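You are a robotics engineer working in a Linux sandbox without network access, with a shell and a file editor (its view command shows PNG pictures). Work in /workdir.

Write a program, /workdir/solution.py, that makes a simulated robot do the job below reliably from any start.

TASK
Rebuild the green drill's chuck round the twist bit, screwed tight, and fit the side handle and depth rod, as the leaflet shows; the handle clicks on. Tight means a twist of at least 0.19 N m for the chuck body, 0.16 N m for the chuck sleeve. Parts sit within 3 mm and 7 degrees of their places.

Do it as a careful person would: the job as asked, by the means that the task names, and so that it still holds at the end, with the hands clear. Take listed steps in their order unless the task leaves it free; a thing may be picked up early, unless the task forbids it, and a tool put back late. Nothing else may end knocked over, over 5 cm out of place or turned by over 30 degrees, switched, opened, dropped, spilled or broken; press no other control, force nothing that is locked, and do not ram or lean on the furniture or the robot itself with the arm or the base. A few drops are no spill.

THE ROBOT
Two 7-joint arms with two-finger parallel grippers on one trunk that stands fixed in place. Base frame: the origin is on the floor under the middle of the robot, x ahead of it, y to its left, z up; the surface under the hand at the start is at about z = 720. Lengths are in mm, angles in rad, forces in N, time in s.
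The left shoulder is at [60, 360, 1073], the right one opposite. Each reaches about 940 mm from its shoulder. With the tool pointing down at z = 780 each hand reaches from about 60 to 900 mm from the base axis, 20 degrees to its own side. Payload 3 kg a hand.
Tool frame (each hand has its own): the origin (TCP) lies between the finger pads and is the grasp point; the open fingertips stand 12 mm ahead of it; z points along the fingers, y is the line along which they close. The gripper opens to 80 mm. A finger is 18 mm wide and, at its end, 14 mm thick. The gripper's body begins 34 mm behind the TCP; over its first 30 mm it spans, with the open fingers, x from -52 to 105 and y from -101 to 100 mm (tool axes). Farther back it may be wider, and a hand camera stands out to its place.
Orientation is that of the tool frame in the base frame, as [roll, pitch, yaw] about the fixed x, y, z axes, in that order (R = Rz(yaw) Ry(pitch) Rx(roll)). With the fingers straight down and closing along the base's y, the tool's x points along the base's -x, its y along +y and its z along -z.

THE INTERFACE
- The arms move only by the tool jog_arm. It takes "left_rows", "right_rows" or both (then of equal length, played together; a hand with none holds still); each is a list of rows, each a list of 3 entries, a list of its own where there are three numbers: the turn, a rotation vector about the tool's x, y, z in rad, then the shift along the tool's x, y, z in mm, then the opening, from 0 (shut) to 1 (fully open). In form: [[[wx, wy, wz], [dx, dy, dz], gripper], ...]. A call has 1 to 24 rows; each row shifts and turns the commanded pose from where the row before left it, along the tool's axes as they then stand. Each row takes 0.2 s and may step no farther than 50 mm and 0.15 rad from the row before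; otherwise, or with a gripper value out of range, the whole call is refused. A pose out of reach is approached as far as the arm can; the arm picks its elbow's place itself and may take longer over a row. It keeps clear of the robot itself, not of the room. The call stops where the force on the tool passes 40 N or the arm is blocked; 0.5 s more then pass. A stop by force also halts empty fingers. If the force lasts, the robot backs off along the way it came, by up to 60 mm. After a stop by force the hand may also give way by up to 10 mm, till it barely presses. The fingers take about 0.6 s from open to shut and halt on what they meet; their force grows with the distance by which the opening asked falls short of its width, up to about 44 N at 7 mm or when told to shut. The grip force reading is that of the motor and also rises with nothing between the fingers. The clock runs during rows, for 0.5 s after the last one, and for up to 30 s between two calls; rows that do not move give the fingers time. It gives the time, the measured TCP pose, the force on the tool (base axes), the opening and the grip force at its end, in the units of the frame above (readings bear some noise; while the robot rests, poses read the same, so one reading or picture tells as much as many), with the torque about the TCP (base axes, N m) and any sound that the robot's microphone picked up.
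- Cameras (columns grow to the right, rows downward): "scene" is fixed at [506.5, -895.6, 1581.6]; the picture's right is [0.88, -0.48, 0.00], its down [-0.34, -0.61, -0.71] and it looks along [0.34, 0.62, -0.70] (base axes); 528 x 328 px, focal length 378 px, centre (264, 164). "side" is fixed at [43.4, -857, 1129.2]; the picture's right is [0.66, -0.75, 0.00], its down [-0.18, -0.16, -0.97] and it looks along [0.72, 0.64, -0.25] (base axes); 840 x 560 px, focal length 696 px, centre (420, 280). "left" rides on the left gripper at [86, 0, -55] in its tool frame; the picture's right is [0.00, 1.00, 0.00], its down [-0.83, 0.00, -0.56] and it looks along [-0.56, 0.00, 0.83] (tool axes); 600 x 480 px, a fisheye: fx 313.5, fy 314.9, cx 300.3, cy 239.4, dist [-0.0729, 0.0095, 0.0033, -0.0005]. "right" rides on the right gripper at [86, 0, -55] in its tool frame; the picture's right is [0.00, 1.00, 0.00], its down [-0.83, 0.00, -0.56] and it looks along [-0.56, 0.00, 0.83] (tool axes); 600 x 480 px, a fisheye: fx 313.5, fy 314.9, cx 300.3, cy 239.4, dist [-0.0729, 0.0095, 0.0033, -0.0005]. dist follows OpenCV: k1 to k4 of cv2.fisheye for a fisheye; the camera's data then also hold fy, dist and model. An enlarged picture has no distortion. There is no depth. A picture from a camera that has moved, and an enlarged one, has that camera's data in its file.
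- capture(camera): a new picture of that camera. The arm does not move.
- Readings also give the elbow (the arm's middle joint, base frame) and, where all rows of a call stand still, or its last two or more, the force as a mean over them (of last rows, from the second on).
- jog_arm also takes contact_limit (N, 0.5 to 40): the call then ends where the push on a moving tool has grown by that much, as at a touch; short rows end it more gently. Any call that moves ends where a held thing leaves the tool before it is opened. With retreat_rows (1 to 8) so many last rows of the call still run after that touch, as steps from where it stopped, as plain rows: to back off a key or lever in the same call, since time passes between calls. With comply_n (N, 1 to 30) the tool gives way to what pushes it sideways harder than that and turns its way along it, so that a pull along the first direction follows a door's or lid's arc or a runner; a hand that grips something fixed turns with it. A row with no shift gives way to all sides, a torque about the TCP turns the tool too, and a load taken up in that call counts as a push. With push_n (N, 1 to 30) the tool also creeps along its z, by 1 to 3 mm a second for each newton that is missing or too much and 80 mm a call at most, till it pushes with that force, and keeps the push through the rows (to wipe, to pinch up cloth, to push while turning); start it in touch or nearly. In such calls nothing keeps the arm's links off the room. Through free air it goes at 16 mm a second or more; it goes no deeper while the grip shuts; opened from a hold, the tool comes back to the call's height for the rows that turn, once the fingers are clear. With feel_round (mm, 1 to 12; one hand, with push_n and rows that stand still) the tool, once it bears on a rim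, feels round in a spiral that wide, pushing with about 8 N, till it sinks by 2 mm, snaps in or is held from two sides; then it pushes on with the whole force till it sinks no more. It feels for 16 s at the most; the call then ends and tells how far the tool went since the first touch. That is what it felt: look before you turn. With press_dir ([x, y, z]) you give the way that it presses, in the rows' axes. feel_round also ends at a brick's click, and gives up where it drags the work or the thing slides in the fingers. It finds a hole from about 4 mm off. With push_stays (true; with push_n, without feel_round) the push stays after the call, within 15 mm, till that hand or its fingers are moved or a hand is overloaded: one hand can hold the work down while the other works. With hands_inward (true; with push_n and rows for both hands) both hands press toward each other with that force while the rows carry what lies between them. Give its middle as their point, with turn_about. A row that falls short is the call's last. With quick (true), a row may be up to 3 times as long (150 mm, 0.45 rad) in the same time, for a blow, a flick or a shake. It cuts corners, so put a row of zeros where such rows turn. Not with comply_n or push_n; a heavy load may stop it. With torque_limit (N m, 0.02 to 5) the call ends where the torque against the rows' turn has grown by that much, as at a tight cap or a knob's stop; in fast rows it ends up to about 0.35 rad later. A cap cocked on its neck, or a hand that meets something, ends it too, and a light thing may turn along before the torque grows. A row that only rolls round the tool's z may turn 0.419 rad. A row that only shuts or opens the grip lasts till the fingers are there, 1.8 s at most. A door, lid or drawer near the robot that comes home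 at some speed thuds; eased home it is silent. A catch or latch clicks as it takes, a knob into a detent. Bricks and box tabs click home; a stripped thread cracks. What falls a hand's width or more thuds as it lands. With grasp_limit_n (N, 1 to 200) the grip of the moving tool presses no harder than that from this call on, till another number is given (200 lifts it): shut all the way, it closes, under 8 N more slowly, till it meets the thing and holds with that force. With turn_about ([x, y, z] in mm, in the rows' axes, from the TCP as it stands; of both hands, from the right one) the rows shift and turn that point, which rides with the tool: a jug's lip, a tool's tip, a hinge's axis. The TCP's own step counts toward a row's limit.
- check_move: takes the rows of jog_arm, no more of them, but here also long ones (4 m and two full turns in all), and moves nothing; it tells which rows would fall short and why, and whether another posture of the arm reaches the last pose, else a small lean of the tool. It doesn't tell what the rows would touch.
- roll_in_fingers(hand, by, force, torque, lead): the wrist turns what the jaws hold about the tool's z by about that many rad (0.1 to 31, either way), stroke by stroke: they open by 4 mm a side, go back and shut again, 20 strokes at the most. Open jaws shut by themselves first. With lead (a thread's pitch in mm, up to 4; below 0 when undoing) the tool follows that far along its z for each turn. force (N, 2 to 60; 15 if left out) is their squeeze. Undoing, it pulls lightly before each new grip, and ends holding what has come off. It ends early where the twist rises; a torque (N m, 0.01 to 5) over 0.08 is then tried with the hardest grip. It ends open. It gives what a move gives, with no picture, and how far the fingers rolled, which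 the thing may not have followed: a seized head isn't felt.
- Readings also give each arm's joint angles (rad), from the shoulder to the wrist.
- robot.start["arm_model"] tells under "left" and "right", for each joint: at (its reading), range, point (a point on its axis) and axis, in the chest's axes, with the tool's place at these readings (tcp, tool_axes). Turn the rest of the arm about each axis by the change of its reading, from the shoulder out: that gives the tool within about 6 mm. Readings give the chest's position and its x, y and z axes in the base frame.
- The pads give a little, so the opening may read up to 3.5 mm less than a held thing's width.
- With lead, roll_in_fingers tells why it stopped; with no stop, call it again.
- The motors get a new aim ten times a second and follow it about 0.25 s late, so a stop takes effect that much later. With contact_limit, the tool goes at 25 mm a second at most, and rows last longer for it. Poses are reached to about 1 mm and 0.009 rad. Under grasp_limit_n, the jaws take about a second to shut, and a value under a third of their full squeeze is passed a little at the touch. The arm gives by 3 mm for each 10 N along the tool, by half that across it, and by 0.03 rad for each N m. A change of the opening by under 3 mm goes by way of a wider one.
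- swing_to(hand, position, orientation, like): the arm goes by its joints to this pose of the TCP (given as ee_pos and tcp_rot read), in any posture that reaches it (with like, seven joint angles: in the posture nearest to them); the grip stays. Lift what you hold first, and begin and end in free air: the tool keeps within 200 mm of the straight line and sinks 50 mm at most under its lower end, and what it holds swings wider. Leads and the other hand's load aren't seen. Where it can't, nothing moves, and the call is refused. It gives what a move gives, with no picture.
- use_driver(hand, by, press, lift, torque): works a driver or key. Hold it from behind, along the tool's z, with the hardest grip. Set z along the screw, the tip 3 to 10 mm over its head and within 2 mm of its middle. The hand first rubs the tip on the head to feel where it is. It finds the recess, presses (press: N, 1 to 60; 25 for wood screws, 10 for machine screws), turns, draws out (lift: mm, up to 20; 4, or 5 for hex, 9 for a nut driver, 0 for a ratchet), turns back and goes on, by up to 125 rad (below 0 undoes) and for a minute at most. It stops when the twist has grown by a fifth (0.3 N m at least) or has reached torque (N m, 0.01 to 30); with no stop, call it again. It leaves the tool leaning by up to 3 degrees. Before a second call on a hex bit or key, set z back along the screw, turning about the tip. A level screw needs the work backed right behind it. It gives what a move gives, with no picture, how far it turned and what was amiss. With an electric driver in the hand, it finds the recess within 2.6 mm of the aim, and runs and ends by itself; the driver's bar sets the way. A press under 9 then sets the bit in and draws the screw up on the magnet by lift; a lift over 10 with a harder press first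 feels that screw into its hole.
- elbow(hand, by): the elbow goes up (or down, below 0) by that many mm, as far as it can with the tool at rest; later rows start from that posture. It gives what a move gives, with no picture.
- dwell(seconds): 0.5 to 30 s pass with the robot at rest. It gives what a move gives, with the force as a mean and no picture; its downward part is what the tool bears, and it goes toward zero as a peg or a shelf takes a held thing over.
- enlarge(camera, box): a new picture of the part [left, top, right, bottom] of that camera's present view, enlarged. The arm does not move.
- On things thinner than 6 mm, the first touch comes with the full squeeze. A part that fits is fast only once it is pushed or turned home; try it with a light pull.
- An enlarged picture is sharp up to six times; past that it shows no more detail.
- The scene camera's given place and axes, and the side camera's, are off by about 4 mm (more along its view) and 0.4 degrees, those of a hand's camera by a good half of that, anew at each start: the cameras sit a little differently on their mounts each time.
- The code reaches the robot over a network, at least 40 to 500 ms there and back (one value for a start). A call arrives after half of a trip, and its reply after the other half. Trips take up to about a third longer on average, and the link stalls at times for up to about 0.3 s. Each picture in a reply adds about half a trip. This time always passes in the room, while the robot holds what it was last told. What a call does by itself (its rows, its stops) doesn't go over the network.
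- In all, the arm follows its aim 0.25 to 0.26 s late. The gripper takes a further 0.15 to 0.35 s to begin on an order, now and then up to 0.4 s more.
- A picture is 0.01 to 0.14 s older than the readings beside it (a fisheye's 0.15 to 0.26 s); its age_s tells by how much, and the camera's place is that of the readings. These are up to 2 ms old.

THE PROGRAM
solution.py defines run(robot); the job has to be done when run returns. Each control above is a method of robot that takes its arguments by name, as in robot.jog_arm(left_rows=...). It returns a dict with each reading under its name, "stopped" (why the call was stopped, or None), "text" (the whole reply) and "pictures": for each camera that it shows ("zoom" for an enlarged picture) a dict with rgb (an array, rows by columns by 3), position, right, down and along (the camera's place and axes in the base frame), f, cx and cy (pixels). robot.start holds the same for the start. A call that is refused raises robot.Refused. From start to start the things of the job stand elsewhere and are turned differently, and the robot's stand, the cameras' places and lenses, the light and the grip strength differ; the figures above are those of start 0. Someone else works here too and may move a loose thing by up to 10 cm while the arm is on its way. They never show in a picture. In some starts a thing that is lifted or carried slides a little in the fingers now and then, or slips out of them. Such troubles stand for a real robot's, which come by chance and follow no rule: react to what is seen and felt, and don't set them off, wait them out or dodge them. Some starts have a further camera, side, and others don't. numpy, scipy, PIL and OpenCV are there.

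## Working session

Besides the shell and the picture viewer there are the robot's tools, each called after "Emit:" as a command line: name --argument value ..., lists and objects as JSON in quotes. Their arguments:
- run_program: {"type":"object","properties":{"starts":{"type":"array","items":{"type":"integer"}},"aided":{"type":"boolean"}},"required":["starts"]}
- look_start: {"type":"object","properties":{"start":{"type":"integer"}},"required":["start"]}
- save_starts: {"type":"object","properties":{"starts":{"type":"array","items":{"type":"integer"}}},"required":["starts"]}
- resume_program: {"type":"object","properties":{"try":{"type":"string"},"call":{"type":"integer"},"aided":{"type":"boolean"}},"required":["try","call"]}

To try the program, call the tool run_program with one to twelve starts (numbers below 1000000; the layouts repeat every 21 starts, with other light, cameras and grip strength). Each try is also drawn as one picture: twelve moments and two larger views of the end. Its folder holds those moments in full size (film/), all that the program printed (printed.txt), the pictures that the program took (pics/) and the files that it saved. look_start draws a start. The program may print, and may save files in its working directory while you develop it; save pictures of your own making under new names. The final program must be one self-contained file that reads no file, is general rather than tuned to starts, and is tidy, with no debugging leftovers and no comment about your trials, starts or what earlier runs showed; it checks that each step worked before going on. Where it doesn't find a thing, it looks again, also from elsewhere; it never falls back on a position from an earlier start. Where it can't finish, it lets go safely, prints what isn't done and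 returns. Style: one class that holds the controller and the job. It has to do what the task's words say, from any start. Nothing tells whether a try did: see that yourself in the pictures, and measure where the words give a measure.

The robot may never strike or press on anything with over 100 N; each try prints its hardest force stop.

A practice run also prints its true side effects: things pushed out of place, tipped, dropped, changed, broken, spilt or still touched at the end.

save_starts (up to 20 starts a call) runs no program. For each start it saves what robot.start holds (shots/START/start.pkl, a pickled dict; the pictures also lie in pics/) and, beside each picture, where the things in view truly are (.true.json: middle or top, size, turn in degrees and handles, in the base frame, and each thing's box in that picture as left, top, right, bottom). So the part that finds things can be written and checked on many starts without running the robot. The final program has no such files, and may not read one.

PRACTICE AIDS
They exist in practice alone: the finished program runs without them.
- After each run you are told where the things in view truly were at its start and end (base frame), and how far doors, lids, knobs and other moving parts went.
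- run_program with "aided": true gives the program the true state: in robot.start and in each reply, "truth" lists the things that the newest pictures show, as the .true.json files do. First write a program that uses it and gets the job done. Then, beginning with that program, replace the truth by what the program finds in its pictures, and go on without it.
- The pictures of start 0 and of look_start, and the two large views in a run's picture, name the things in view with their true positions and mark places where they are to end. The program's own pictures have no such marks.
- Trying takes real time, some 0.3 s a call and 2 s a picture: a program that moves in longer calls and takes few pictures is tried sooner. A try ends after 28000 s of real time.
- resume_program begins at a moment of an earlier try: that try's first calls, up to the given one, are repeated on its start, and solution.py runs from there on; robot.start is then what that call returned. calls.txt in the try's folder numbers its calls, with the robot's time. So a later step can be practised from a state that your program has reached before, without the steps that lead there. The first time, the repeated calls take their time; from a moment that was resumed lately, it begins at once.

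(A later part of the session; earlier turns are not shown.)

```bash
cd /workdir && tail -c +28001 a.py
```

```text
    return None


# ---------------------------------------------------------------- reach and room

def postures(model, chest, hand, poses):
    """For each tool pose: how far the joints stay from their ends (-1: out of reach), and their places."""
    poses = np.array(poses)
    lo, hi = np.array(model['range']).T + [[0.06], [-0.06]]
    lo[3], lo[2], hi[2] = 0.47, -0.7, 0.7
    out = poses[:, :2, 3] - model['point'][0][:2]
    q = np.tile([0, 0.7, 0, 1.5, 0, 0.5, 0], (len(poses), 1))
    q[:, 0] = SIDE[hand] * np.arctan2(out[:, 1], out[:, 0])
    q[:, 6] = q[:, 0] - SIDE[hand] * wrist_yaw(hand, poses)
    for _ in range(30):
        q = np.clip(q, lo, hi)
        R, p, axes, points = np.tile(np.eye(3), (len(q), 1, 1)), np.tile(chest, (len(q), 1)), [], []
        for i, (axis, point) in enumerate(zip(np.array(model['axis']), np.array(model['point']))):
            axes.append(R @ axis)
            points.append(R @ point + p)
            R = R @ Rot.from_rotvec(np.outer(q[:, i] - model['at'][i], axis)).as_matrix()
            p = points[-1] - R @ point
        tcp, axes, points = R @ model['tcp'] + p, np.stack(axes, 1), np.stack(points, 1)
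        turn = poses[:, :3, :3] @ np.array(model['tool_axes']) @ R.transpose(0, 2, 1)
        miss = np.c_[(poses[:, :3, 3] - tcp) / 300, Rot.from_matrix(turn).as_rotvec()][..., None]
        reached = np.linalg.norm(miss[..., 0], axis=1) < 0.004
        if reached.all():
            break
        J = np.concatenate([np.cross(axes, tcp[:, None] - points) / 300, axes], 2)
        pull = (J @ miss)[..., 0]
        J = J * ~((q <= lo) & (pull < 0) | (q >= hi) & (pull > 0))[..., None]
        step = (J @ np.linalg.solve(J.transpose(0, 2, 1) @ J + 1e-3 * np.eye(6), miss))[..., 0]
        q = q + step / np.maximum(1, abs(step).max(1, keepdims=True) / 0.3)
    spare = np.maximum(np.minimum(q - lo, hi - q)[:, [3, 5, 6]].min(1), 0)
    return np.where(reached, spare, -1.0), points


def skin(solids, step):
    """Points on the surface of convex solids, about step apart."""
    found = []
    for solid in solids:
        for a, b, c in solid[ConvexHull(solid).simplices]:
            n = int(np.linalg.norm([b - a, c - a], axis=1).max() / step) + 2
            s, t = np.array(np.triu_indices(n + 1)) / n
            found.append(a + np.outer(s, b - a) + np.outer(1 - t, c - a))
    X = np.vstack(found)
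    return X[np.unique(np.round(X / step), axis=0, return_index=True)[1]]


def distance(T, boxes, points):
    """The least distance, up to 25 mm, from boxes that ride at T to the points; below 0 if one is inside."""
    X = apply(inv(T), points)
    X = X[((X > boxes.min((0, 1)) - 25) & (X < boxes.max((0, 1)) + 25)).all(1), None]
    beyond = np.maximum(boxes[:, 0] - X, X - boxes[:, 1])
    return np.sqrt((np.maximum(beyond, 0) ** 2).sum(2).min(initial=625)) or beyond.max(2).min()


def lowest(T, boxes):
    """The height of the lowest corner of boxes that ride at T."""
    return T[2, 3] + (boxes * T[2, :3]).min(1).sum(1).min()


def room(T, boxes, points):
    """The room that boxes have at T among the points and over the table, which they may come nearer to."""
    return min(max(0, distance(T, boxes, points)), LEAST_ROOM + (lowest(T, boxes) - TABLE) / 2.5)


def cheapest_route(nodes, length, cost):
    """The cheapest chain from the first node to the second. A leg is costed only once it looks worth it."""
    weight = np.array([[length(a, b) for b in nodes] for a in nodes])
    costed = set()
    while True:
        total, before = shortest_path(weight, indices=1, return_predecessors=True)
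        if np.isinf(total[0]):
            return None
        chain = [0]
        while chain[-1] != 1:
            chain.append(before[chain[-1]])
        legs = set(zip(chain, chain[1:])) - costed
        if not legs:
            return [nodes[i] for i in chain[1:]]
        for i, k in legs:
            weight[i, k] = weight[k, i] = weight[i, k] + cost(nodes[i], nodes[k])
            costed |= {(i, k), (k, i)}


# ---------------------------------------------------------------- the parts

def grips(point, width, leans=(0,), yaws=(0, 180), back=PAD, final=False, rest=pose()):
    """Ways to grip a part from above when it lies as in rest. With a final one it can be put in its place."""
    return [Record(pose=inv(rest) @ tool_at(apply(rest, point), yaw * DEG, lean * DEG, back), width=width, final=final,
                   rough=False) for yaw in yaws for lean in leans]


def resting(form, up):
    """The pose of a part on the table with its direction up upward, its length along x and its middle over the origin."""
    T = pose(turn=swing(np.array(up) / np.linalg.norm(up), UP))
    T = upright(yaw=-np.arctan2(*T[1::-1, form.long_axis].round(6))) @ T
    return shifted(T, (*-apply(T, form.middle)[:2], TABLE - apply(T, form.points)[:, 2].min()))


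def headings(part, P, notches=1.0):
    """The angles in degrees, so many notches apart, by which a part at the pose P can be turned to look different."""
    return [0] if part.round and abs(P[2, 2]) > 0.9 else np.arange(0, 360, notches * part.notch)


def tips_at(p, yaw, lean):
    """A tool pose with the fingertips' lowest edge just over the point p."""
    T = tool_at((0, 0, 0), yaw * DEG, lean * DEG)
    return shifted(T, p + 0.3 * UP - apply(T, (8.5 * np.sign(lean), 0, 12.3)))


def low_grips(rest, point, width, final=False):
    """Grips on a thin part that lies in the pose rest: the fingertips reach the table beside the point."""
    poses = [inv(rest) @ tips_at((*apply(rest, point)[:2], TABLE), yaw, lean)
             for yaw in (0, 180) for lean in (-52, -30, 0, 30)]
    return [Record(pose=T, width=width, final=final and T[2, 2] < 0.1, rough=False) for T in poses]


def by_pads_only(choice, points):
    """The grips with which only the pads touch a part."""
    return [grip for grip in choice if distance(grip.pose, hand_boxes(grip.width)[2:], points) > 2]


def rough_grips(part):
    """Grips from all sides on a part as it lies. It may turn between the fingers as they shut."""
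    X, found = apply(part.pose, part.skin), []
    foot = X[:, 2].min() + 1.2 * (X[:, 2].min() > TABLE + 2 * RACK_HEIGHT)
    along = np.eye(3)[part.form.long_axis] * part.form.size
    for share, yaw, lean in product((0, -0.3, 0.3), range(0, 360, 20), (-50, -25, 0, 30)):
        point = apply(part.pose, part.form.middle + share * along)
        T = max(tips_at((*point[:2], foot), yaw, lean), tool_at(point, yaw * DEG, lean * DEG), key=lambda T: T[2, 3])
        between = apply(inv(T), X)
        width = 2 * abs(between[abs(between[:, 0]) < 14, 1]).max()
        if width < 66 and not (share and part.round and not part.long):
            found.append(Record(pose=inv(part.pose) @ T, width=width, final=False, rough=True))
    return by_pads_only(found, part.skin)


def new_part(name, form, choice, rests, stands=()):
    """rests: how it may come to lie; stands: how else it can be set down.

    A part's pose is None while it is held or lost; depth is how far it must rise to come out of a hole."""
    points, is_round, is_long = skin(form.solids, 4), form is not HANDLE and form is not JAW, form.size > 60
    return Record(name=name, form=form, skin=points, boxes=np.array([(s.min(0), s.max(0)) for s in form.solids]),
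                  grips=by_pads_only(choice, points), rests=rests, stands=[*rests, *stands], round=is_round, long=is_long,
                  notch=6 if is_long else 24, spins=[upright(yaw=a * DEG) for a in range(0, 360, 10 if is_round else 360)],
                  pose=None, depth=0.0, hole=None, seat=None, last_seen=None)


def new_parts():
    """The handle, the chuck body, the three jaws, the bit, the sleeve and the rod."""
    handle_rests = [resting(HANDLE, up) for up in (UP, (0, 0.26, -1), (0, -0.26, -1))]
    handle = grips((0, 0, 12.5), 57.5, yaws=(180, 160, 200), final=True)
    handle += grips((0, 0, 13), 57.5, (-25, 25), final=True) + grips((0, 0, 12.5), 57.5, yaws=(130, 230, 50, -50))
    handle += grips((-62, 0, 16), 30, (-29, 0, 19)) + grips((-118, 0, 16), 30, (-45, 0, 30))
    for rest in handle_rests[1:]:
        handle += grips((-75, 0, 15), 30, (-28, 0, 18), rest=rest)
    body_rests = [resting(BODY, up) for up in (UP, (1, 0, -0.175), -UP)]
    body = grips((0, 0, 23.5), 30.5, (0, 48), [0], final=True)
    body += grips((0, 0, 23.5), 30.5, (-45, -25, 25, -100, 100, -70, 70), [0]) + grips((0, 0, 5), 38.8, (130, 180, -130), [0])
    sleeve_rests = [resting(SLEEVE, up) for up in (UP, (1, 0, 0), -UP)]
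    sleeve = grips((0, 0, 15), 42.5, [-52], [0], 6, True) + grips((0, 0, 16), 42.5, [38], [0], 6)
    sleeve += grips((0, 0, 14), 42.5, (-30, 0, 30, -90, 90, 130, 180, -130), [0])
    jaw_rests = [resting(JAW, up) for up in (UP, (0, 1, 0), (0, -1, 0), (-1, 0, 0), (1, 0, 0.135))]
    jaw = grips((3, 0, 21.5), 6, final=True) + grips((4.5, 0, 22.5), 6, (-15, -8, 8, 15), final=True)
    jaw += grips((-0.9, 0, 21), 9.8, (-12, 0, 12), (90, 270))
    for rest, width in zip(jaw_rests[1:], (9.8, 9.8, 6, 6)):
        jaw += low_grips(rest, (-0.9, 0, 16.5), width)
    bit_rest, rod_rest = resting(BIT, (1, 0, 0)), resting(ROD, (1, 0, -0.055))
    bit = grips((0, 0, 72), 6, (35, 42, 50), [0], final=True) + low_grips(bit_rest, (0, 0, 66), 6, final=True)
    rod = grips((0, 0, 114), 6, (38, 45, 52), [0], final=True) + low_grips(rod_rest, (0, 0, 106), 6, final=True)
    return [new_part('side handle', HANDLE, handle, handle_rests, [resting(HANDLE, (1, 0, 0))]),
            new_part('chuck body', BODY, body, body_rests), *[new_part('chuck jaw', JAW, jaw, jaw_rests) for _ in range(3)],
            new_part('twist bit', BIT, bit, [bit_rest]), new_part('chuck sleeve', SLEEVE, sleeve, sleeve_rests),
            new_part('depth rod', ROD, rod, [rod_rest])]
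```

```bash
cd /workdir && head -c 25000 b.py
```

```text
# ---------------------------------------------------------------- the robot at work

MOUNT = pose((85.5, 0, -55), [[0, -0.8268, -0.5624], [1, 0, 0], [0, -0.5624, 0.8268]])
HAND_SKIN = skin([block(*box) for box in hand_boxes(10)], 14)
OTHER = {'right': 'left', 'left': 'right'}
HOME = {hand: tool_at((480, -380 * side, 1030)) for hand, side in SIDE.items()}
LOOKOUTS = [('right', tool_at((540, -330, 1060))), ('left', tool_at((540, 220, 1060))),
            ('right', tool_at((830, -290, 1020), 95 * DEG)), ('right', tool_at((580, -100, 1040))),
            ('left', tool_at((760, 190, 1020), -70 * DEG)), ('right', tool_at((660, -480, 1000))),
            ('left', tool_at((600, 330, 1000)))]
DETOURS = [(0, 0, 45), (0, 0, 130), (0, 0, 240), (-60, 0, 0), (-150, 0, 0), (-70, 0, 70), (-150, 0, 130), (-150, 0, 270)]


class Job:
    """Drives both arms through the job. A step that goes wrong raises RuntimeError and is tried again."""

    def __init__(self, robot):
        self.robot = robot
        self.state = dict(robot.start)
        self.at_rest = False
        self.opening = dict.fromkeys(SIDE, 80.0)
        self.mount = dict.fromkeys(SIDE, MOUNT)
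        self.parts = new_parts()
        self.handle, self.body, *self.jaws, self.bit, self.sleeve, self.rod = self.parts
        self.held = self.drill = self.rack = None
        self.heard = ''
        self.bulk, self.fixtures = [], np.zeros((1, 3))
        self.troubles, self.chance = [], np.random.default_rng(0)

    # ------------------------------------------------------------ moving

    def call(self, control, **arguments):
        """Calls a control and keeps its readings; notices when the held part is lost."""
        reply = getattr(self.robot, control)(**arguments)
        self.state.update(reply)
        self.heard += reply.get('heard') or ''
        self.at_rest = control in ('dwell', 'capture', 'enlarge')
        held = self.held
        if held and ('left the tool' in (reply.get('stopped') or '') or self.width(held.hand) < 2.5):
            self.lose(held.part, self.tool(held.hand) @ held.hold, 'slipped out of the fingers')
        return reply

    def lose(self, part, P, how):
        """Notes that a part is no longer at the pose P, and ends the step."""
        part.last_seen, part.pose, part.depth = apply(P, part.form.middle), None, 0
        self.held = None
        raise RuntimeError(f'the {part.name} {how}')

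    def tool(self, hand):
        return pose(self.state[hand + '_ee_pos'], Rot.from_euler('xyz', self.state[hand + '_tcp_rot']).as_matrix())

    def width(self, hand):
        return self.state[hand + '_width']

    def jog(self, hand, steps, **options):
        """Moves by steps in the tool's own frame. Returns why it stopped, if a stop was asked for."""
        rows = [[Rot.from_matrix(D[:3, :3]).as_rotvec().tolist(), D[:3, 3].tolist(), self.opening[hand] / 80]
                for D in steps]
        for i in range(0, len(rows), 24):
            stopped = self.call('jog_arm', **{hand + '_rows': rows[i:i + 24]}, **options)['stopped']
            if stopped and not options:
                raise RuntimeError(f'the {hand} hand met something')
            if stopped:
                return stopped
        return None

    def play(self, hand, poses, **options):
        return self.jog(hand, [inv(A) @ B for A, B in zip([self.tool(hand), *poses], poses)], **options)

    def go(self, hand, goal, step=10.0, **options):
        return self.play(hand, line(hand, self.tool(hand), goal, step, 0.06), **options)

    def lift(self, hand, by):
        self.go(hand, self.within_reach(hand, raised(self.tool(hand), by)), 8)

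    def settle(self, hand, goal, within=0.6):
        """Goes to a near pose, and corrects what the joints' friction leaves over."""
        for _ in range(4):
            T = self.tool(hand)
            far, askew = gap(T, goal)
            if np.linalg.norm((T - goal)[:2, 3]) < within and far < 2 and askew < 0.5 * DEG:
                break
            if self.go(hand, shifted(goal, 0.4 * (T - goal)[:3, 3]) if far < 2.5 else goal, 5, contact_limit=8):
                break

    def grip(self, hand, width, squeeze=200):
        self.opening[hand] = min(width, 80.0)
        self.jog(hand, [pose()], grasp_limit_n=squeeze)
        return self.width(hand)

    def press(self, hand, force, **options):
        self.jog(hand, [pose()] * 4, push_n=force, press_dir=(-self.tool(hand)[2, :3]).tolist(), **options)

    def obstacles(self, but=None):
        """Points on all things but one part. What that part lies on is drawn lower, as the fingers may reach it."""
        standing = [part for part in self.parts if part.pose is not None and part is not but]
        X = np.vstack([self.fixtures, *[apply(part.pose, part.skin) for part in standing]])
        if but and but.pose is not None:
            X[abs(X[:, 2] + 1 - apply(but.pose, but.skin)[:, 2].min()) < 1.5, 2] -= LEAST_ROOM
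        return X

    def arm_points(self, hand):
        """Points on a hand, on its load and round its forearm."""
        T = self.tool(hand)
        forearm = np.linspace(apply(T, (0, 0, -207)), self.state[hand + '_elbow'], 20)
        load = [apply(T @ self.held.hold, self.held.part.skin)] if self.held and self.held.hand == hand else []
        return np.vstack([apply(T, HAND_SKIN), *load, *[forearm + by for by in 55 * np.vstack([np.eye(3), -np.eye(3)])]])

    def whim(self):
        """A random cost that grows with the troubles of this step, so that a fresh try goes another way."""
        return min(len(self.troubles), 3) * self.chance.random()

    def ground(self, X):
        """How far over the table a thing would lie at the points X: more on the two boards, nan past the edge."""
        height = np.where(apply(inv(self.drill), X)[..., 1] > TABLE_EDGE, 0, np.nan)
        for P, board in ((self.drill, PLATE), (self.rack, RACK_BULK)):
            at = apply(inv(P), X)[..., :2]
            height[((at > board[0, :2]) & (at < board[-1, :2])).all(-1)] = np.ptp(board[:, 2])
        return height

    def off_lane(self, P, part):
        """The shift that brings a part at the pose P over the open strip of the table."""
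        return (LANE - apply(inv(self.drill) @ P, part.form.middle)[1]) * self.drill[:3, 1]

    def shoulder(self, hand):
        return np.array(self.robot.start['arm_model'][hand]['point'][0])

    def postures(self, hand, poses):
        return postures(self.robot.start['arm_model'][hand], self.state['chest position'], hand, poses)

    def reachable(self, hand, poses):
        """The tool poses, each leaned away from the shoulder if the arm would not reach it otherwise."""
        out = (np.array(poses)[:, :3, 3] - self.shoulder(hand)) * (1, 1, 0)
        axes = np.cross(out, UP) / np.linalg.norm(out, axis=1, keepdims=True)
        leaned = np.array([[turned(T, T[:3, 3], a * DEG * axis) for a in (0, 3, 6, 10, 15)] for T, axis in zip(poses, axes)])
        good = self.postures(hand, np.vstack(leaned))[0].reshape(len(poses), -1) > 0.1
        return list(leaned[np.arange(len(poses)), good.argmax(1)])

    def within_reach(self, hand, T):
        return self.reachable(hand, [T])[0]

    def clearance(self, hand, poses, width, points, laden=True):
        """The room round the arm and its load at each tool pose (-1: out of reach), and the joints' spare."""
        spare, joints = self.postures(hand, poses)
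        rooms, boxes, tree = np.full(len(poses), -1.0), hand_boxes(width), cKDTree(points[::3])
        for i in np.flatnonzero(spare >= 0):
            arm = np.vstack([np.linspace(joints[i, 4], end, 6) for end in (apply(poses[i], (0, 0, -207)), joints[i, 3])])
            rooms[i] = min(room(poses[i], boxes, points), max(0, tree.query(arm, distance_upper_bound=90)[0].min() - 62))
            if laden and self.held and self.held.hand == hand:
                rooms[i] = min(rooms[i], room(poses[i] @ self.held.hold, self.held.part.boxes, points))
        return rooms, spare

    def travel(self, hand, goal, alone=True):
        """Goes to a pose by a route that keeps clear of everything; the other hand makes way first.

        A part is carried over the open table rather than over other things."""
        if alone:
            self.park(OTHER[hand])
        ends, points = [self.tool(hand), goal], np.vstack([self.obstacles(), self.arm_points(OTHER[hand])])
        held = self.held if self.held and self.held.hand == hand else None
        width = self.width(hand) if held else self.opening[hand]
        nodes = [shifted(T, by) for T in ends for by in (*DETOURS, -50 * T[:3, 2])]
        if held:
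            nodes += [shifted(T, self.off_lane(T @ held.hold, held.part) + by * UP) for T in ends for by in (0, 45)]
        nodes = ends + self.reachable(hand, nodes)
        rooms = self.clearance(hand, nodes, width, points)[0]
        nodes = ends + [T for T, free in zip(nodes[2:], rooms[2:]) if free >= LEAST_ROOM]

        def length(A, B):
            d = split(hand, B) - split(hand, A)
            plain = 50 + max(np.linalg.norm(d[:3]), 300 * np.linalg.norm(d[3:]))
            if not held:
                return plain
            aside = np.linspace(*[self.off_lane(T @ held.hold, held.part) for T in (A, B)], 9)
            return plain * (1 + 2 * np.clip(np.linalg.norm(aside, axis=1) / 40 - 1, 0, 1).mean())

        def cost(A, B):
            poses = line(hand, A, B, 14, 0.1)
            free = self.clearance(hand, poses, width, points)[0]
            wanted = [min(20, *(r + 0.15 * gap(T, end)[0] for r, end in zip(rooms, ends))) for T in poses]
            if free.min() < min(1, rooms[0]):
                return np.inf
            return 30 * np.maximum(wanted - free - 1, 0).sum()

        route = cheapest_route(nodes, length, cost)
        if route is None:
            raise RuntimeError(f'the {hand} hand has no free way')
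        self.play(hand, [T for A, B in zip([ends[0], *route], route) for T in line(hand, A, B, 47, 0.14, eased=True)])
        far, askew = gap(self.tool(hand), goal)
        if far > 10 or askew > 4 * DEG:
            raise RuntimeError(f'the {hand} hand fell short of its aim')

    def park(self, hand):
        """Takes a hand home and lets its elbow come back to the middle."""
        if gap(self.tool(hand), HOME[hand])[0] > 15:
            self.travel(hand, HOME[hand], alone=False)
            if abs(self.state[hand + '_joint angles'][2]) > 0.3:
                self.call('swing_to', hand=hand, position=HOME[hand][:3, 3].tolist(), orientation=[np.pi, 0, np.pi],
                          like=[0, -0.2, 0, 2.4, 0, 0.9, 0])

    # ------------------------------------------------------------ seeing

    def picture(self, hand, control, **arguments):
        if not self.at_rest:
            self.call('dwell', seconds=0.5)
        T = self.tool(hand)
        picture = self.call(control, camera=hand, **arguments)['pictures']['zoom' if arguments else hand]
        return view_of(picture, T @ self.mount[hand], [apply(T, s) for s in finger_solids(self.width(hand))])

    def zoom(self, hand, X, margin=6.0):
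        """Enlarged views of the points X: one, or one of each end if they spread far."""
        lens = view_of(self.robot.start['pictures'][hand], self.tool(hand) @ self.mount[hand])
        uv = project(lens, X)
        along = uv[:, np.ptp(uv, axis=0).argmax()]
        along = along - along.min()
        groups = [uv] if along.max() < 220 else [uv[along < 0.42 * along.max()], uv[along > 0.58 * along.max()]]
        views = []
        for uv in groups:
            half = np.ptp(uv, axis=0).max() / 2 + margin * lens.f[0] / np.linalg.norm(X.mean(0) - lens.camera[:3, 3])
            half = np.clip(half, 45, 200)
            middle = np.clip((uv.min(0) + uv.max(0)) / 2, half, np.array(lens.log.shape[1::-1]) - half)
            views.append(self.picture(hand, 'enlarge', box=[int(v) for v in (*(middle - half), *(middle + half))]))
        return views

    def calibrate(self, hand):
        """Finds how the hand's camera sits on its mount from the edges of the fingers."""
        for width in (56, 48, 64):
            fingers = [finger_edges(self.grip(hand, width), side) for side in (-1, 1)]
            T, form = self.tool(hand), shape(marks=fingers)
            views = [view for E in fingers for view in self.zoom(hand, apply(T, E[:, :3]))]
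            for view in views:
                view.hiders = []
            guess = search(views, form, [T], 0.7, *(views[0].camera[:3, :3] * (5, 5, 10)).T)
            seen, share = fit(views, form, guess, [4] * 3 + [0.003] * 3, T, (1.5, 1, 0.6, 0.4, 0.3, 0.2, 0.2))
            if share > 0.55:
                self.mount[hand] = inv(seen) @ views[0].camera
                return
            self.go(hand, shifted(T, (-20, 0, 0)))
        raise RuntimeError(f"the {hand} hand's camera does not show its fingers")

    def measure(self, hand, form, P, span, yaws=(0,), height=0.3):
        """The pose of a thing that stands within span of the pose P, and how well it is borne out."""
        X = apply(P, skin(form.solids, 5) if form.solids else form.points)
        views = self.zoom(hand, X[X[:, 2] > P[2, 3] + form.floor], span + 2)
        P = search_level(views, form, P, max(0.45, span / 11), span, yaws)
        return fit(views, form, P, (3, 3, height, 0, 0, 0.1 if len(yaws) > 1 else 0))

    def side_views(self, X, landmark, P):
        """The free hand's views of the held points X, along the line on which the fingers close.

        They are set right by a landmark at the pose P."""
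        hand, T = OTHER[self.held.hand], self.tool(self.held.hand)
        aims = list(product(SIDE[hand] * np.arange(-30, 166, 15) * DEG, (150, 210)))
        poses = [tool_at(apply(upright(X.mean(0), yaw), (-back, 0, 90)), yaw, 25 * DEG) for yaw, back in aims]
        rooms, spare = self.clearance(hand, poses, 80, np.vstack([self.obstacles(), self.arm_points(self.held.hand)]))
        merit = [abs(upright(yaw=yaw)[:3, 0] @ T[:3, 1]) - back / 600 + 0.1 * self.whim() for yaw, back in aims]
        self.opening[hand] = 80.0
        self.travel(hand, poses[np.argmax(merit + 5 * ((rooms > 20) & (spare > 0.05)))], alone=False)
        views = self.zoom(hand, apply(P, landmark.points))
        seen = search(views, landmark, [P], 0.6, 4 * views[0].camera[:3, 0], 4 * UP)
        seen, share = fit(views, landmark, seen, (3, 0.03, 3, 0, 0, 0), upright(P[:3, 3], yaw_of(views[0].camera)))
        views = self.zoom(hand, X, 20)
        for view in views:
            view.camera = shifted(view.camera, (P - seen)[:3, 3] * (share > 0.5))
            view.hiders += [apply(T, s) for s in finger_solids(self.width(self.held.hand))]
        return views

    def check_hold(self, *landmark):
        """Measures how the held part sits in the fingers; with a landmark, from the side as well."""
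        held = self.held
        T = self.tool(held.hand)
        X = np.vstack([apply(raised(T @ held.hold, by), held.part.skin) for by in (0, -8)])
        views = (self.side_views(X, *landmark) if landmark else []) + self.zoom(held.hand, X, 9)
        held.hold = refit_hold(views, held.part, T, held.hold)

    def sightings(self, view, part, rests):
        """The poses in which a wide view may show a part, the likeliest first and no two at one place."""
        bulk = self.bulk + [apply(p.pose, s) for p in self.parts if p.pose is not None for s in p.form.solids]
        bulk += [apply(self.drill, lathe((7, -203), at=at)) for at in PLATE_SCREWS]
        bulk += [apply(self.rack, lathe((6.5, 0), at=at[:2])) for at in HOLES + RACK_SCREWS]
        starts = [P for rest in rests for P in yawed(part.form, rest, headings(part, rest))]
        found = patches(view, part.form, starts, bulk, self.ground(CHART))
        places = np.array([apply(P, part.form.middle)[:2] for _, P in found]).reshape(-1, 2)
        merit = np.array([score for score, _ in found])
        if part.last_seen is not None:
            merit -= np.minimum(np.linalg.norm(places - part.last_seen[:2], axis=1), 250) / 700
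        while np.isfinite(merit).any():
            best = merit.argmax()
            yield found[best][1]
            merit[np.linalg.norm(places - places[best], axis=1) < 10 + 0.3 * part.form.size] = -np.inf

    def spot(self, hand, part, view):
        """Looks for a part that stands upright in a wide view, which the hand has just taken."""
        for P in islice(self.sightings(view, part, part.rests[:1]), 3):
            P, share = self.measure(hand, part.form, P, 13, [0] if part.round else range(-8, 9, 2))
            if share > 0.6:
                part.pose = P
                return

    def near_views(self, X, margin):
        """Enlarged views of the points X from near, and from two sides if there is room."""
        place, points, options = X.mean(0), self.obstacles(), []
        tree = cKDTree(points[np.linalg.norm(points - place, axis=1) > 22])
        for hand in SIDE:
            aims = list(product(SIDE[hand] * np.arange(-90, 181, 30) * DEG, (0, 60), (65, 130, 220)))
            poses = self.reachable(hand, [tool_at(apply(upright(place, yaw), (-back, 0, up)), yaw) for yaw, back, up in aims])
            for (yaw, back, up), T, free, spare in zip(aims, poses, *self.clearance(hand, poses, 80, points)):
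                sight = np.linspace(apply(T @ MOUNT, (0, 0, 0)), place, 30)
                if free > 10 and spare > 0.05 and tree.query(sight)[0].min() > 7:
                    cost = up + back + 30 * abs(yaw) + 0.2 * abs(place[1] + 360 * SIDE[hand]) + 10 / spare
                    options.append(Record(hand=hand, pose=T, yaw=yaw, cost=cost))
        views = []
        for _ in range(min(2, len(options))):
            best = min(options, key=lambda option: option.cost)
            self.opening[best.hand] = 80.0
            self.travel(best.hand, best.pose)
            views += self.zoom(best.hand, X, margin)
            for option in options:
                option.cost += 300 * max(0, 1.2 - abs(wrap(option.yaw - best.yaw))) + 100 * (option.hand != best.hand)
        return views

    def inspect(self, part, P):
        """Looks from near whether a part lies about at the pose P."""
        views = self.near_views(apply(P, part.skin), 20)
        for propped in (False, True)[:1 + part.long]:
            if views and part.pose is None:
                part.pose = recognise(views, part, P, propped)

    def look_into(self, part, nest):
        """Looks whether a part has dropped into its hole in the rack or onto its seat, and how deep."""
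        X = apply(nest.pose, part.skin[part.skin[:, 2] > nest.hidden])
        views = self.near_views(np.vstack([X, X + min(nest.depth, 24) * UP]), 10)
        part.pose = nested(views, part, nest) if views else None
        if part.pose is not None:
            part.depth = max(1.0, nest.depth - (part.pose - nest.pose)[2, 3])
        elif part.form is JAW and nest is part.seat:
            self.inspect(part, raised(self.body.pose, BODY_TOP))

    def look_over(self, part, hand, T, tried):
        """Looks over the table from a lookout, then closely at the likeliest places not yet tried."""
        if self.clearance(hand, [T], 0, self.obstacles())[0][0] < 15:
            return
        self.opening[hand] = 0.0
        self.travel(hand, T)
        for P in islice(self.sightings(self.picture(hand, 'capture'), part, part.rests), 2):
            place = apply(P, part.form.middle)
            if part.pose is None and all(np.linalg.norm(place - other) > 12 for other in tried):
                tried.append(place)
                self.inspect(part, P)

    def locate(self, part):
        """Looks for a part in one place after another, the nearest to where it was last seen first."""
        lookouts, tried, near, far = LOOKOUTS[2:] + LOOKOUTS[:2], [], [], []
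        if part.last_seen is not None:
            x, y, _ = part.last_seen
            lookouts = [('right' if y < 0 else 'left', tool_at((np.clip(x - 100, 500, 620), y, 930))), *LOOKOUTS]
            for nest in filter(None, (part.hole, part.seat)):
                off = np.linalg.norm((apply(nest.pose, part.form.middle) - part.last_seen)[:2])
                (near if off < 30 else far).append(partial(self.look_into, part, nest))
        for look in near + [partial(self.look_over, part, *lookout, tried) for lookout in lookouts] + far:
            look()
            if part.pose is not None:
                return
        raise RuntimeError(f'the {part.name} is nowhere to be seen')

    def find_fixtures(self, views):
        """Finds the drill by its green, the rack by the rod's red stop, and the leaflet behind them."""
        near = strongest(views, TABLE + 50, (-1, 1, 0), 25)
        drill = search_level(views, DRILL, upright((*near[:2], TABLE + NOSE_HEIGHT)), 5, 90, range(0, 360, 5))
        drill, drill_share = fit(views, DRILL, drill, (5, 5, 0, 0, 0, 0.1), reaches=(5, 4, 3, 2))
        near = strongest(views[1:], TABLE + RACK_HEIGHT + 7, (1, -1, 0), 4)
        starts = [upright(near - 7 * UP, a * DEG) @ pose((-60, -25, 0)) for a in range(0, 360, 3)]
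        rack = search(views[1:], RACK, starts, 2.5, (7, 0, 0), (0, 7, 0))
        rack, rack_share = fit(views[1:], RACK, rack, (3, 3, 0, 0, 0, 0.05), reaches=(3, 2, 2))
        if drill_share < 0.62 or rack_share < 0.65:
            return False
        scene = self.robot.start['pictures']['scene']
        scene = [view_of(scene, pose(scene['position'], np.transpose([scene[k] for k in ('right', 'down', 'along')])))]
        starts = [drill @ upright((200, 170, -NOSE_HEIGHT), a * DEG) for a in range(-24, 25, 4)]
        leaflet = search(scene, LEAFLET, starts, 9, 350 * drill[:3, 0], 110 * drill[:3, 1])
        leaflet = fit(scene, LEAFLET, leaflet, (10, 10, 3, 0, 0, 0.1), reaches=(20, 12, 12))[0]
        self.drill, self.rack = drill, rack
        self.bulk = [apply(drill, s) for s in DRILL_BULK] + [apply(rack, BURR), apply(leaflet, LEAFLET_BULK)]
        boards = [apply(drill, PLATE) - 3 * UP, apply(rack, RACK_BULK) - 3 * UP]
        self.fixtures = np.vstack([skin(self.bulk[:-1] + boards, 6), skin(self.bulk[-1:], 12) - 12 * leaflet[:3, 1]])
        return True

    def look_closely(self, hand, name, form, P, height):
        """The exact pose of a fixture, from that height over it."""
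        self.opening[hand] = 80.0
        for yaw in (0, 60, -45):
            self.travel(hand, self.within_reach(hand, tool_at(P[:3, 3] + height * UP, SIDE[hand] * yaw * DEG)))
            seen, share = self.measure(hand, form, P, 6, (0, -1, 1), height=0.5)
            if share > 0.55:
                return seen
        raise RuntimeError(f'the {name} is not to be seen from near')

    def survey(self):
        """Finds everything on the table."""
        for hand in SIDE:
            self.calibrate(hand)
        for aside in ((0, 0, 0), (40, 70, -10), (-30, -70, 0)):
            views = []
            for hand, T in LOOKOUTS[:2]:
                self.opening[hand] = 0.0
                self.play(hand, line(hand, self.tool(hand), shifted(T, aside), 47, 0.14, eased=True))
                views.append(self.picture(hand, 'capture'))
            if self.find_fixtures(views):
                break
        else:
            raise RuntimeError('the drill and the rack are not to be seen')
        racked = list(zip([*self.jaws, self.bit, self.rod], HOLES))
        for part, hole in racked:
            part.pose, part.depth = self.rack @ pose(hole), -hole[2]
        for ((hand, _), view), part in product(zip(LOOKOUTS, views), self.parts):
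            if part.pose is None:
                self.spot(hand, part, view)
        for part in self.parts:
            if part.pose is None:
                self.locate(part)
        self.rack = self.look_closely('left', 'rack', RACK, self.rack, 115)
        for part, hole in racked:
            part.pose = self.rack @ pose(hole)
            part.hole = Record(pose=part.pose, hidden=part.depth, depth=part.depth)
        self.drill = self.look_closely('right', "drill's spindle", NOSE, self.drill, 50)

    # ------------------------------------------------------------ taking and carrying

    def ways(self, part, places, margin, rises, choice):
        """The grips out of choice that are within reach and have room on a part at each of the places."""
        points, found = self.obstacles(part), []
        for hand, grip in product(SIDE, choice):
            options = [(i, P @ spin) for (i, P), spin in product(enumerate(places), part.spins[:1 if grip.rough else None])]
            options = [(i, P) for i, P in options if (P @ grip.pose)[2, 2] < 0.1
                       and abs((P @ grip.pose)[2, 1]) < (0.1 if part.round else 0.35)]
            if options:
                poses = [raised(P @ grip.pose, by) for _, P in options for by in rises]
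                checked = self.clearance(hand, poses, grip.width + margin, points, laden=False)
                rooms, spare = np.reshape(checked, (2, len(options), -1)).min(2)
               
```

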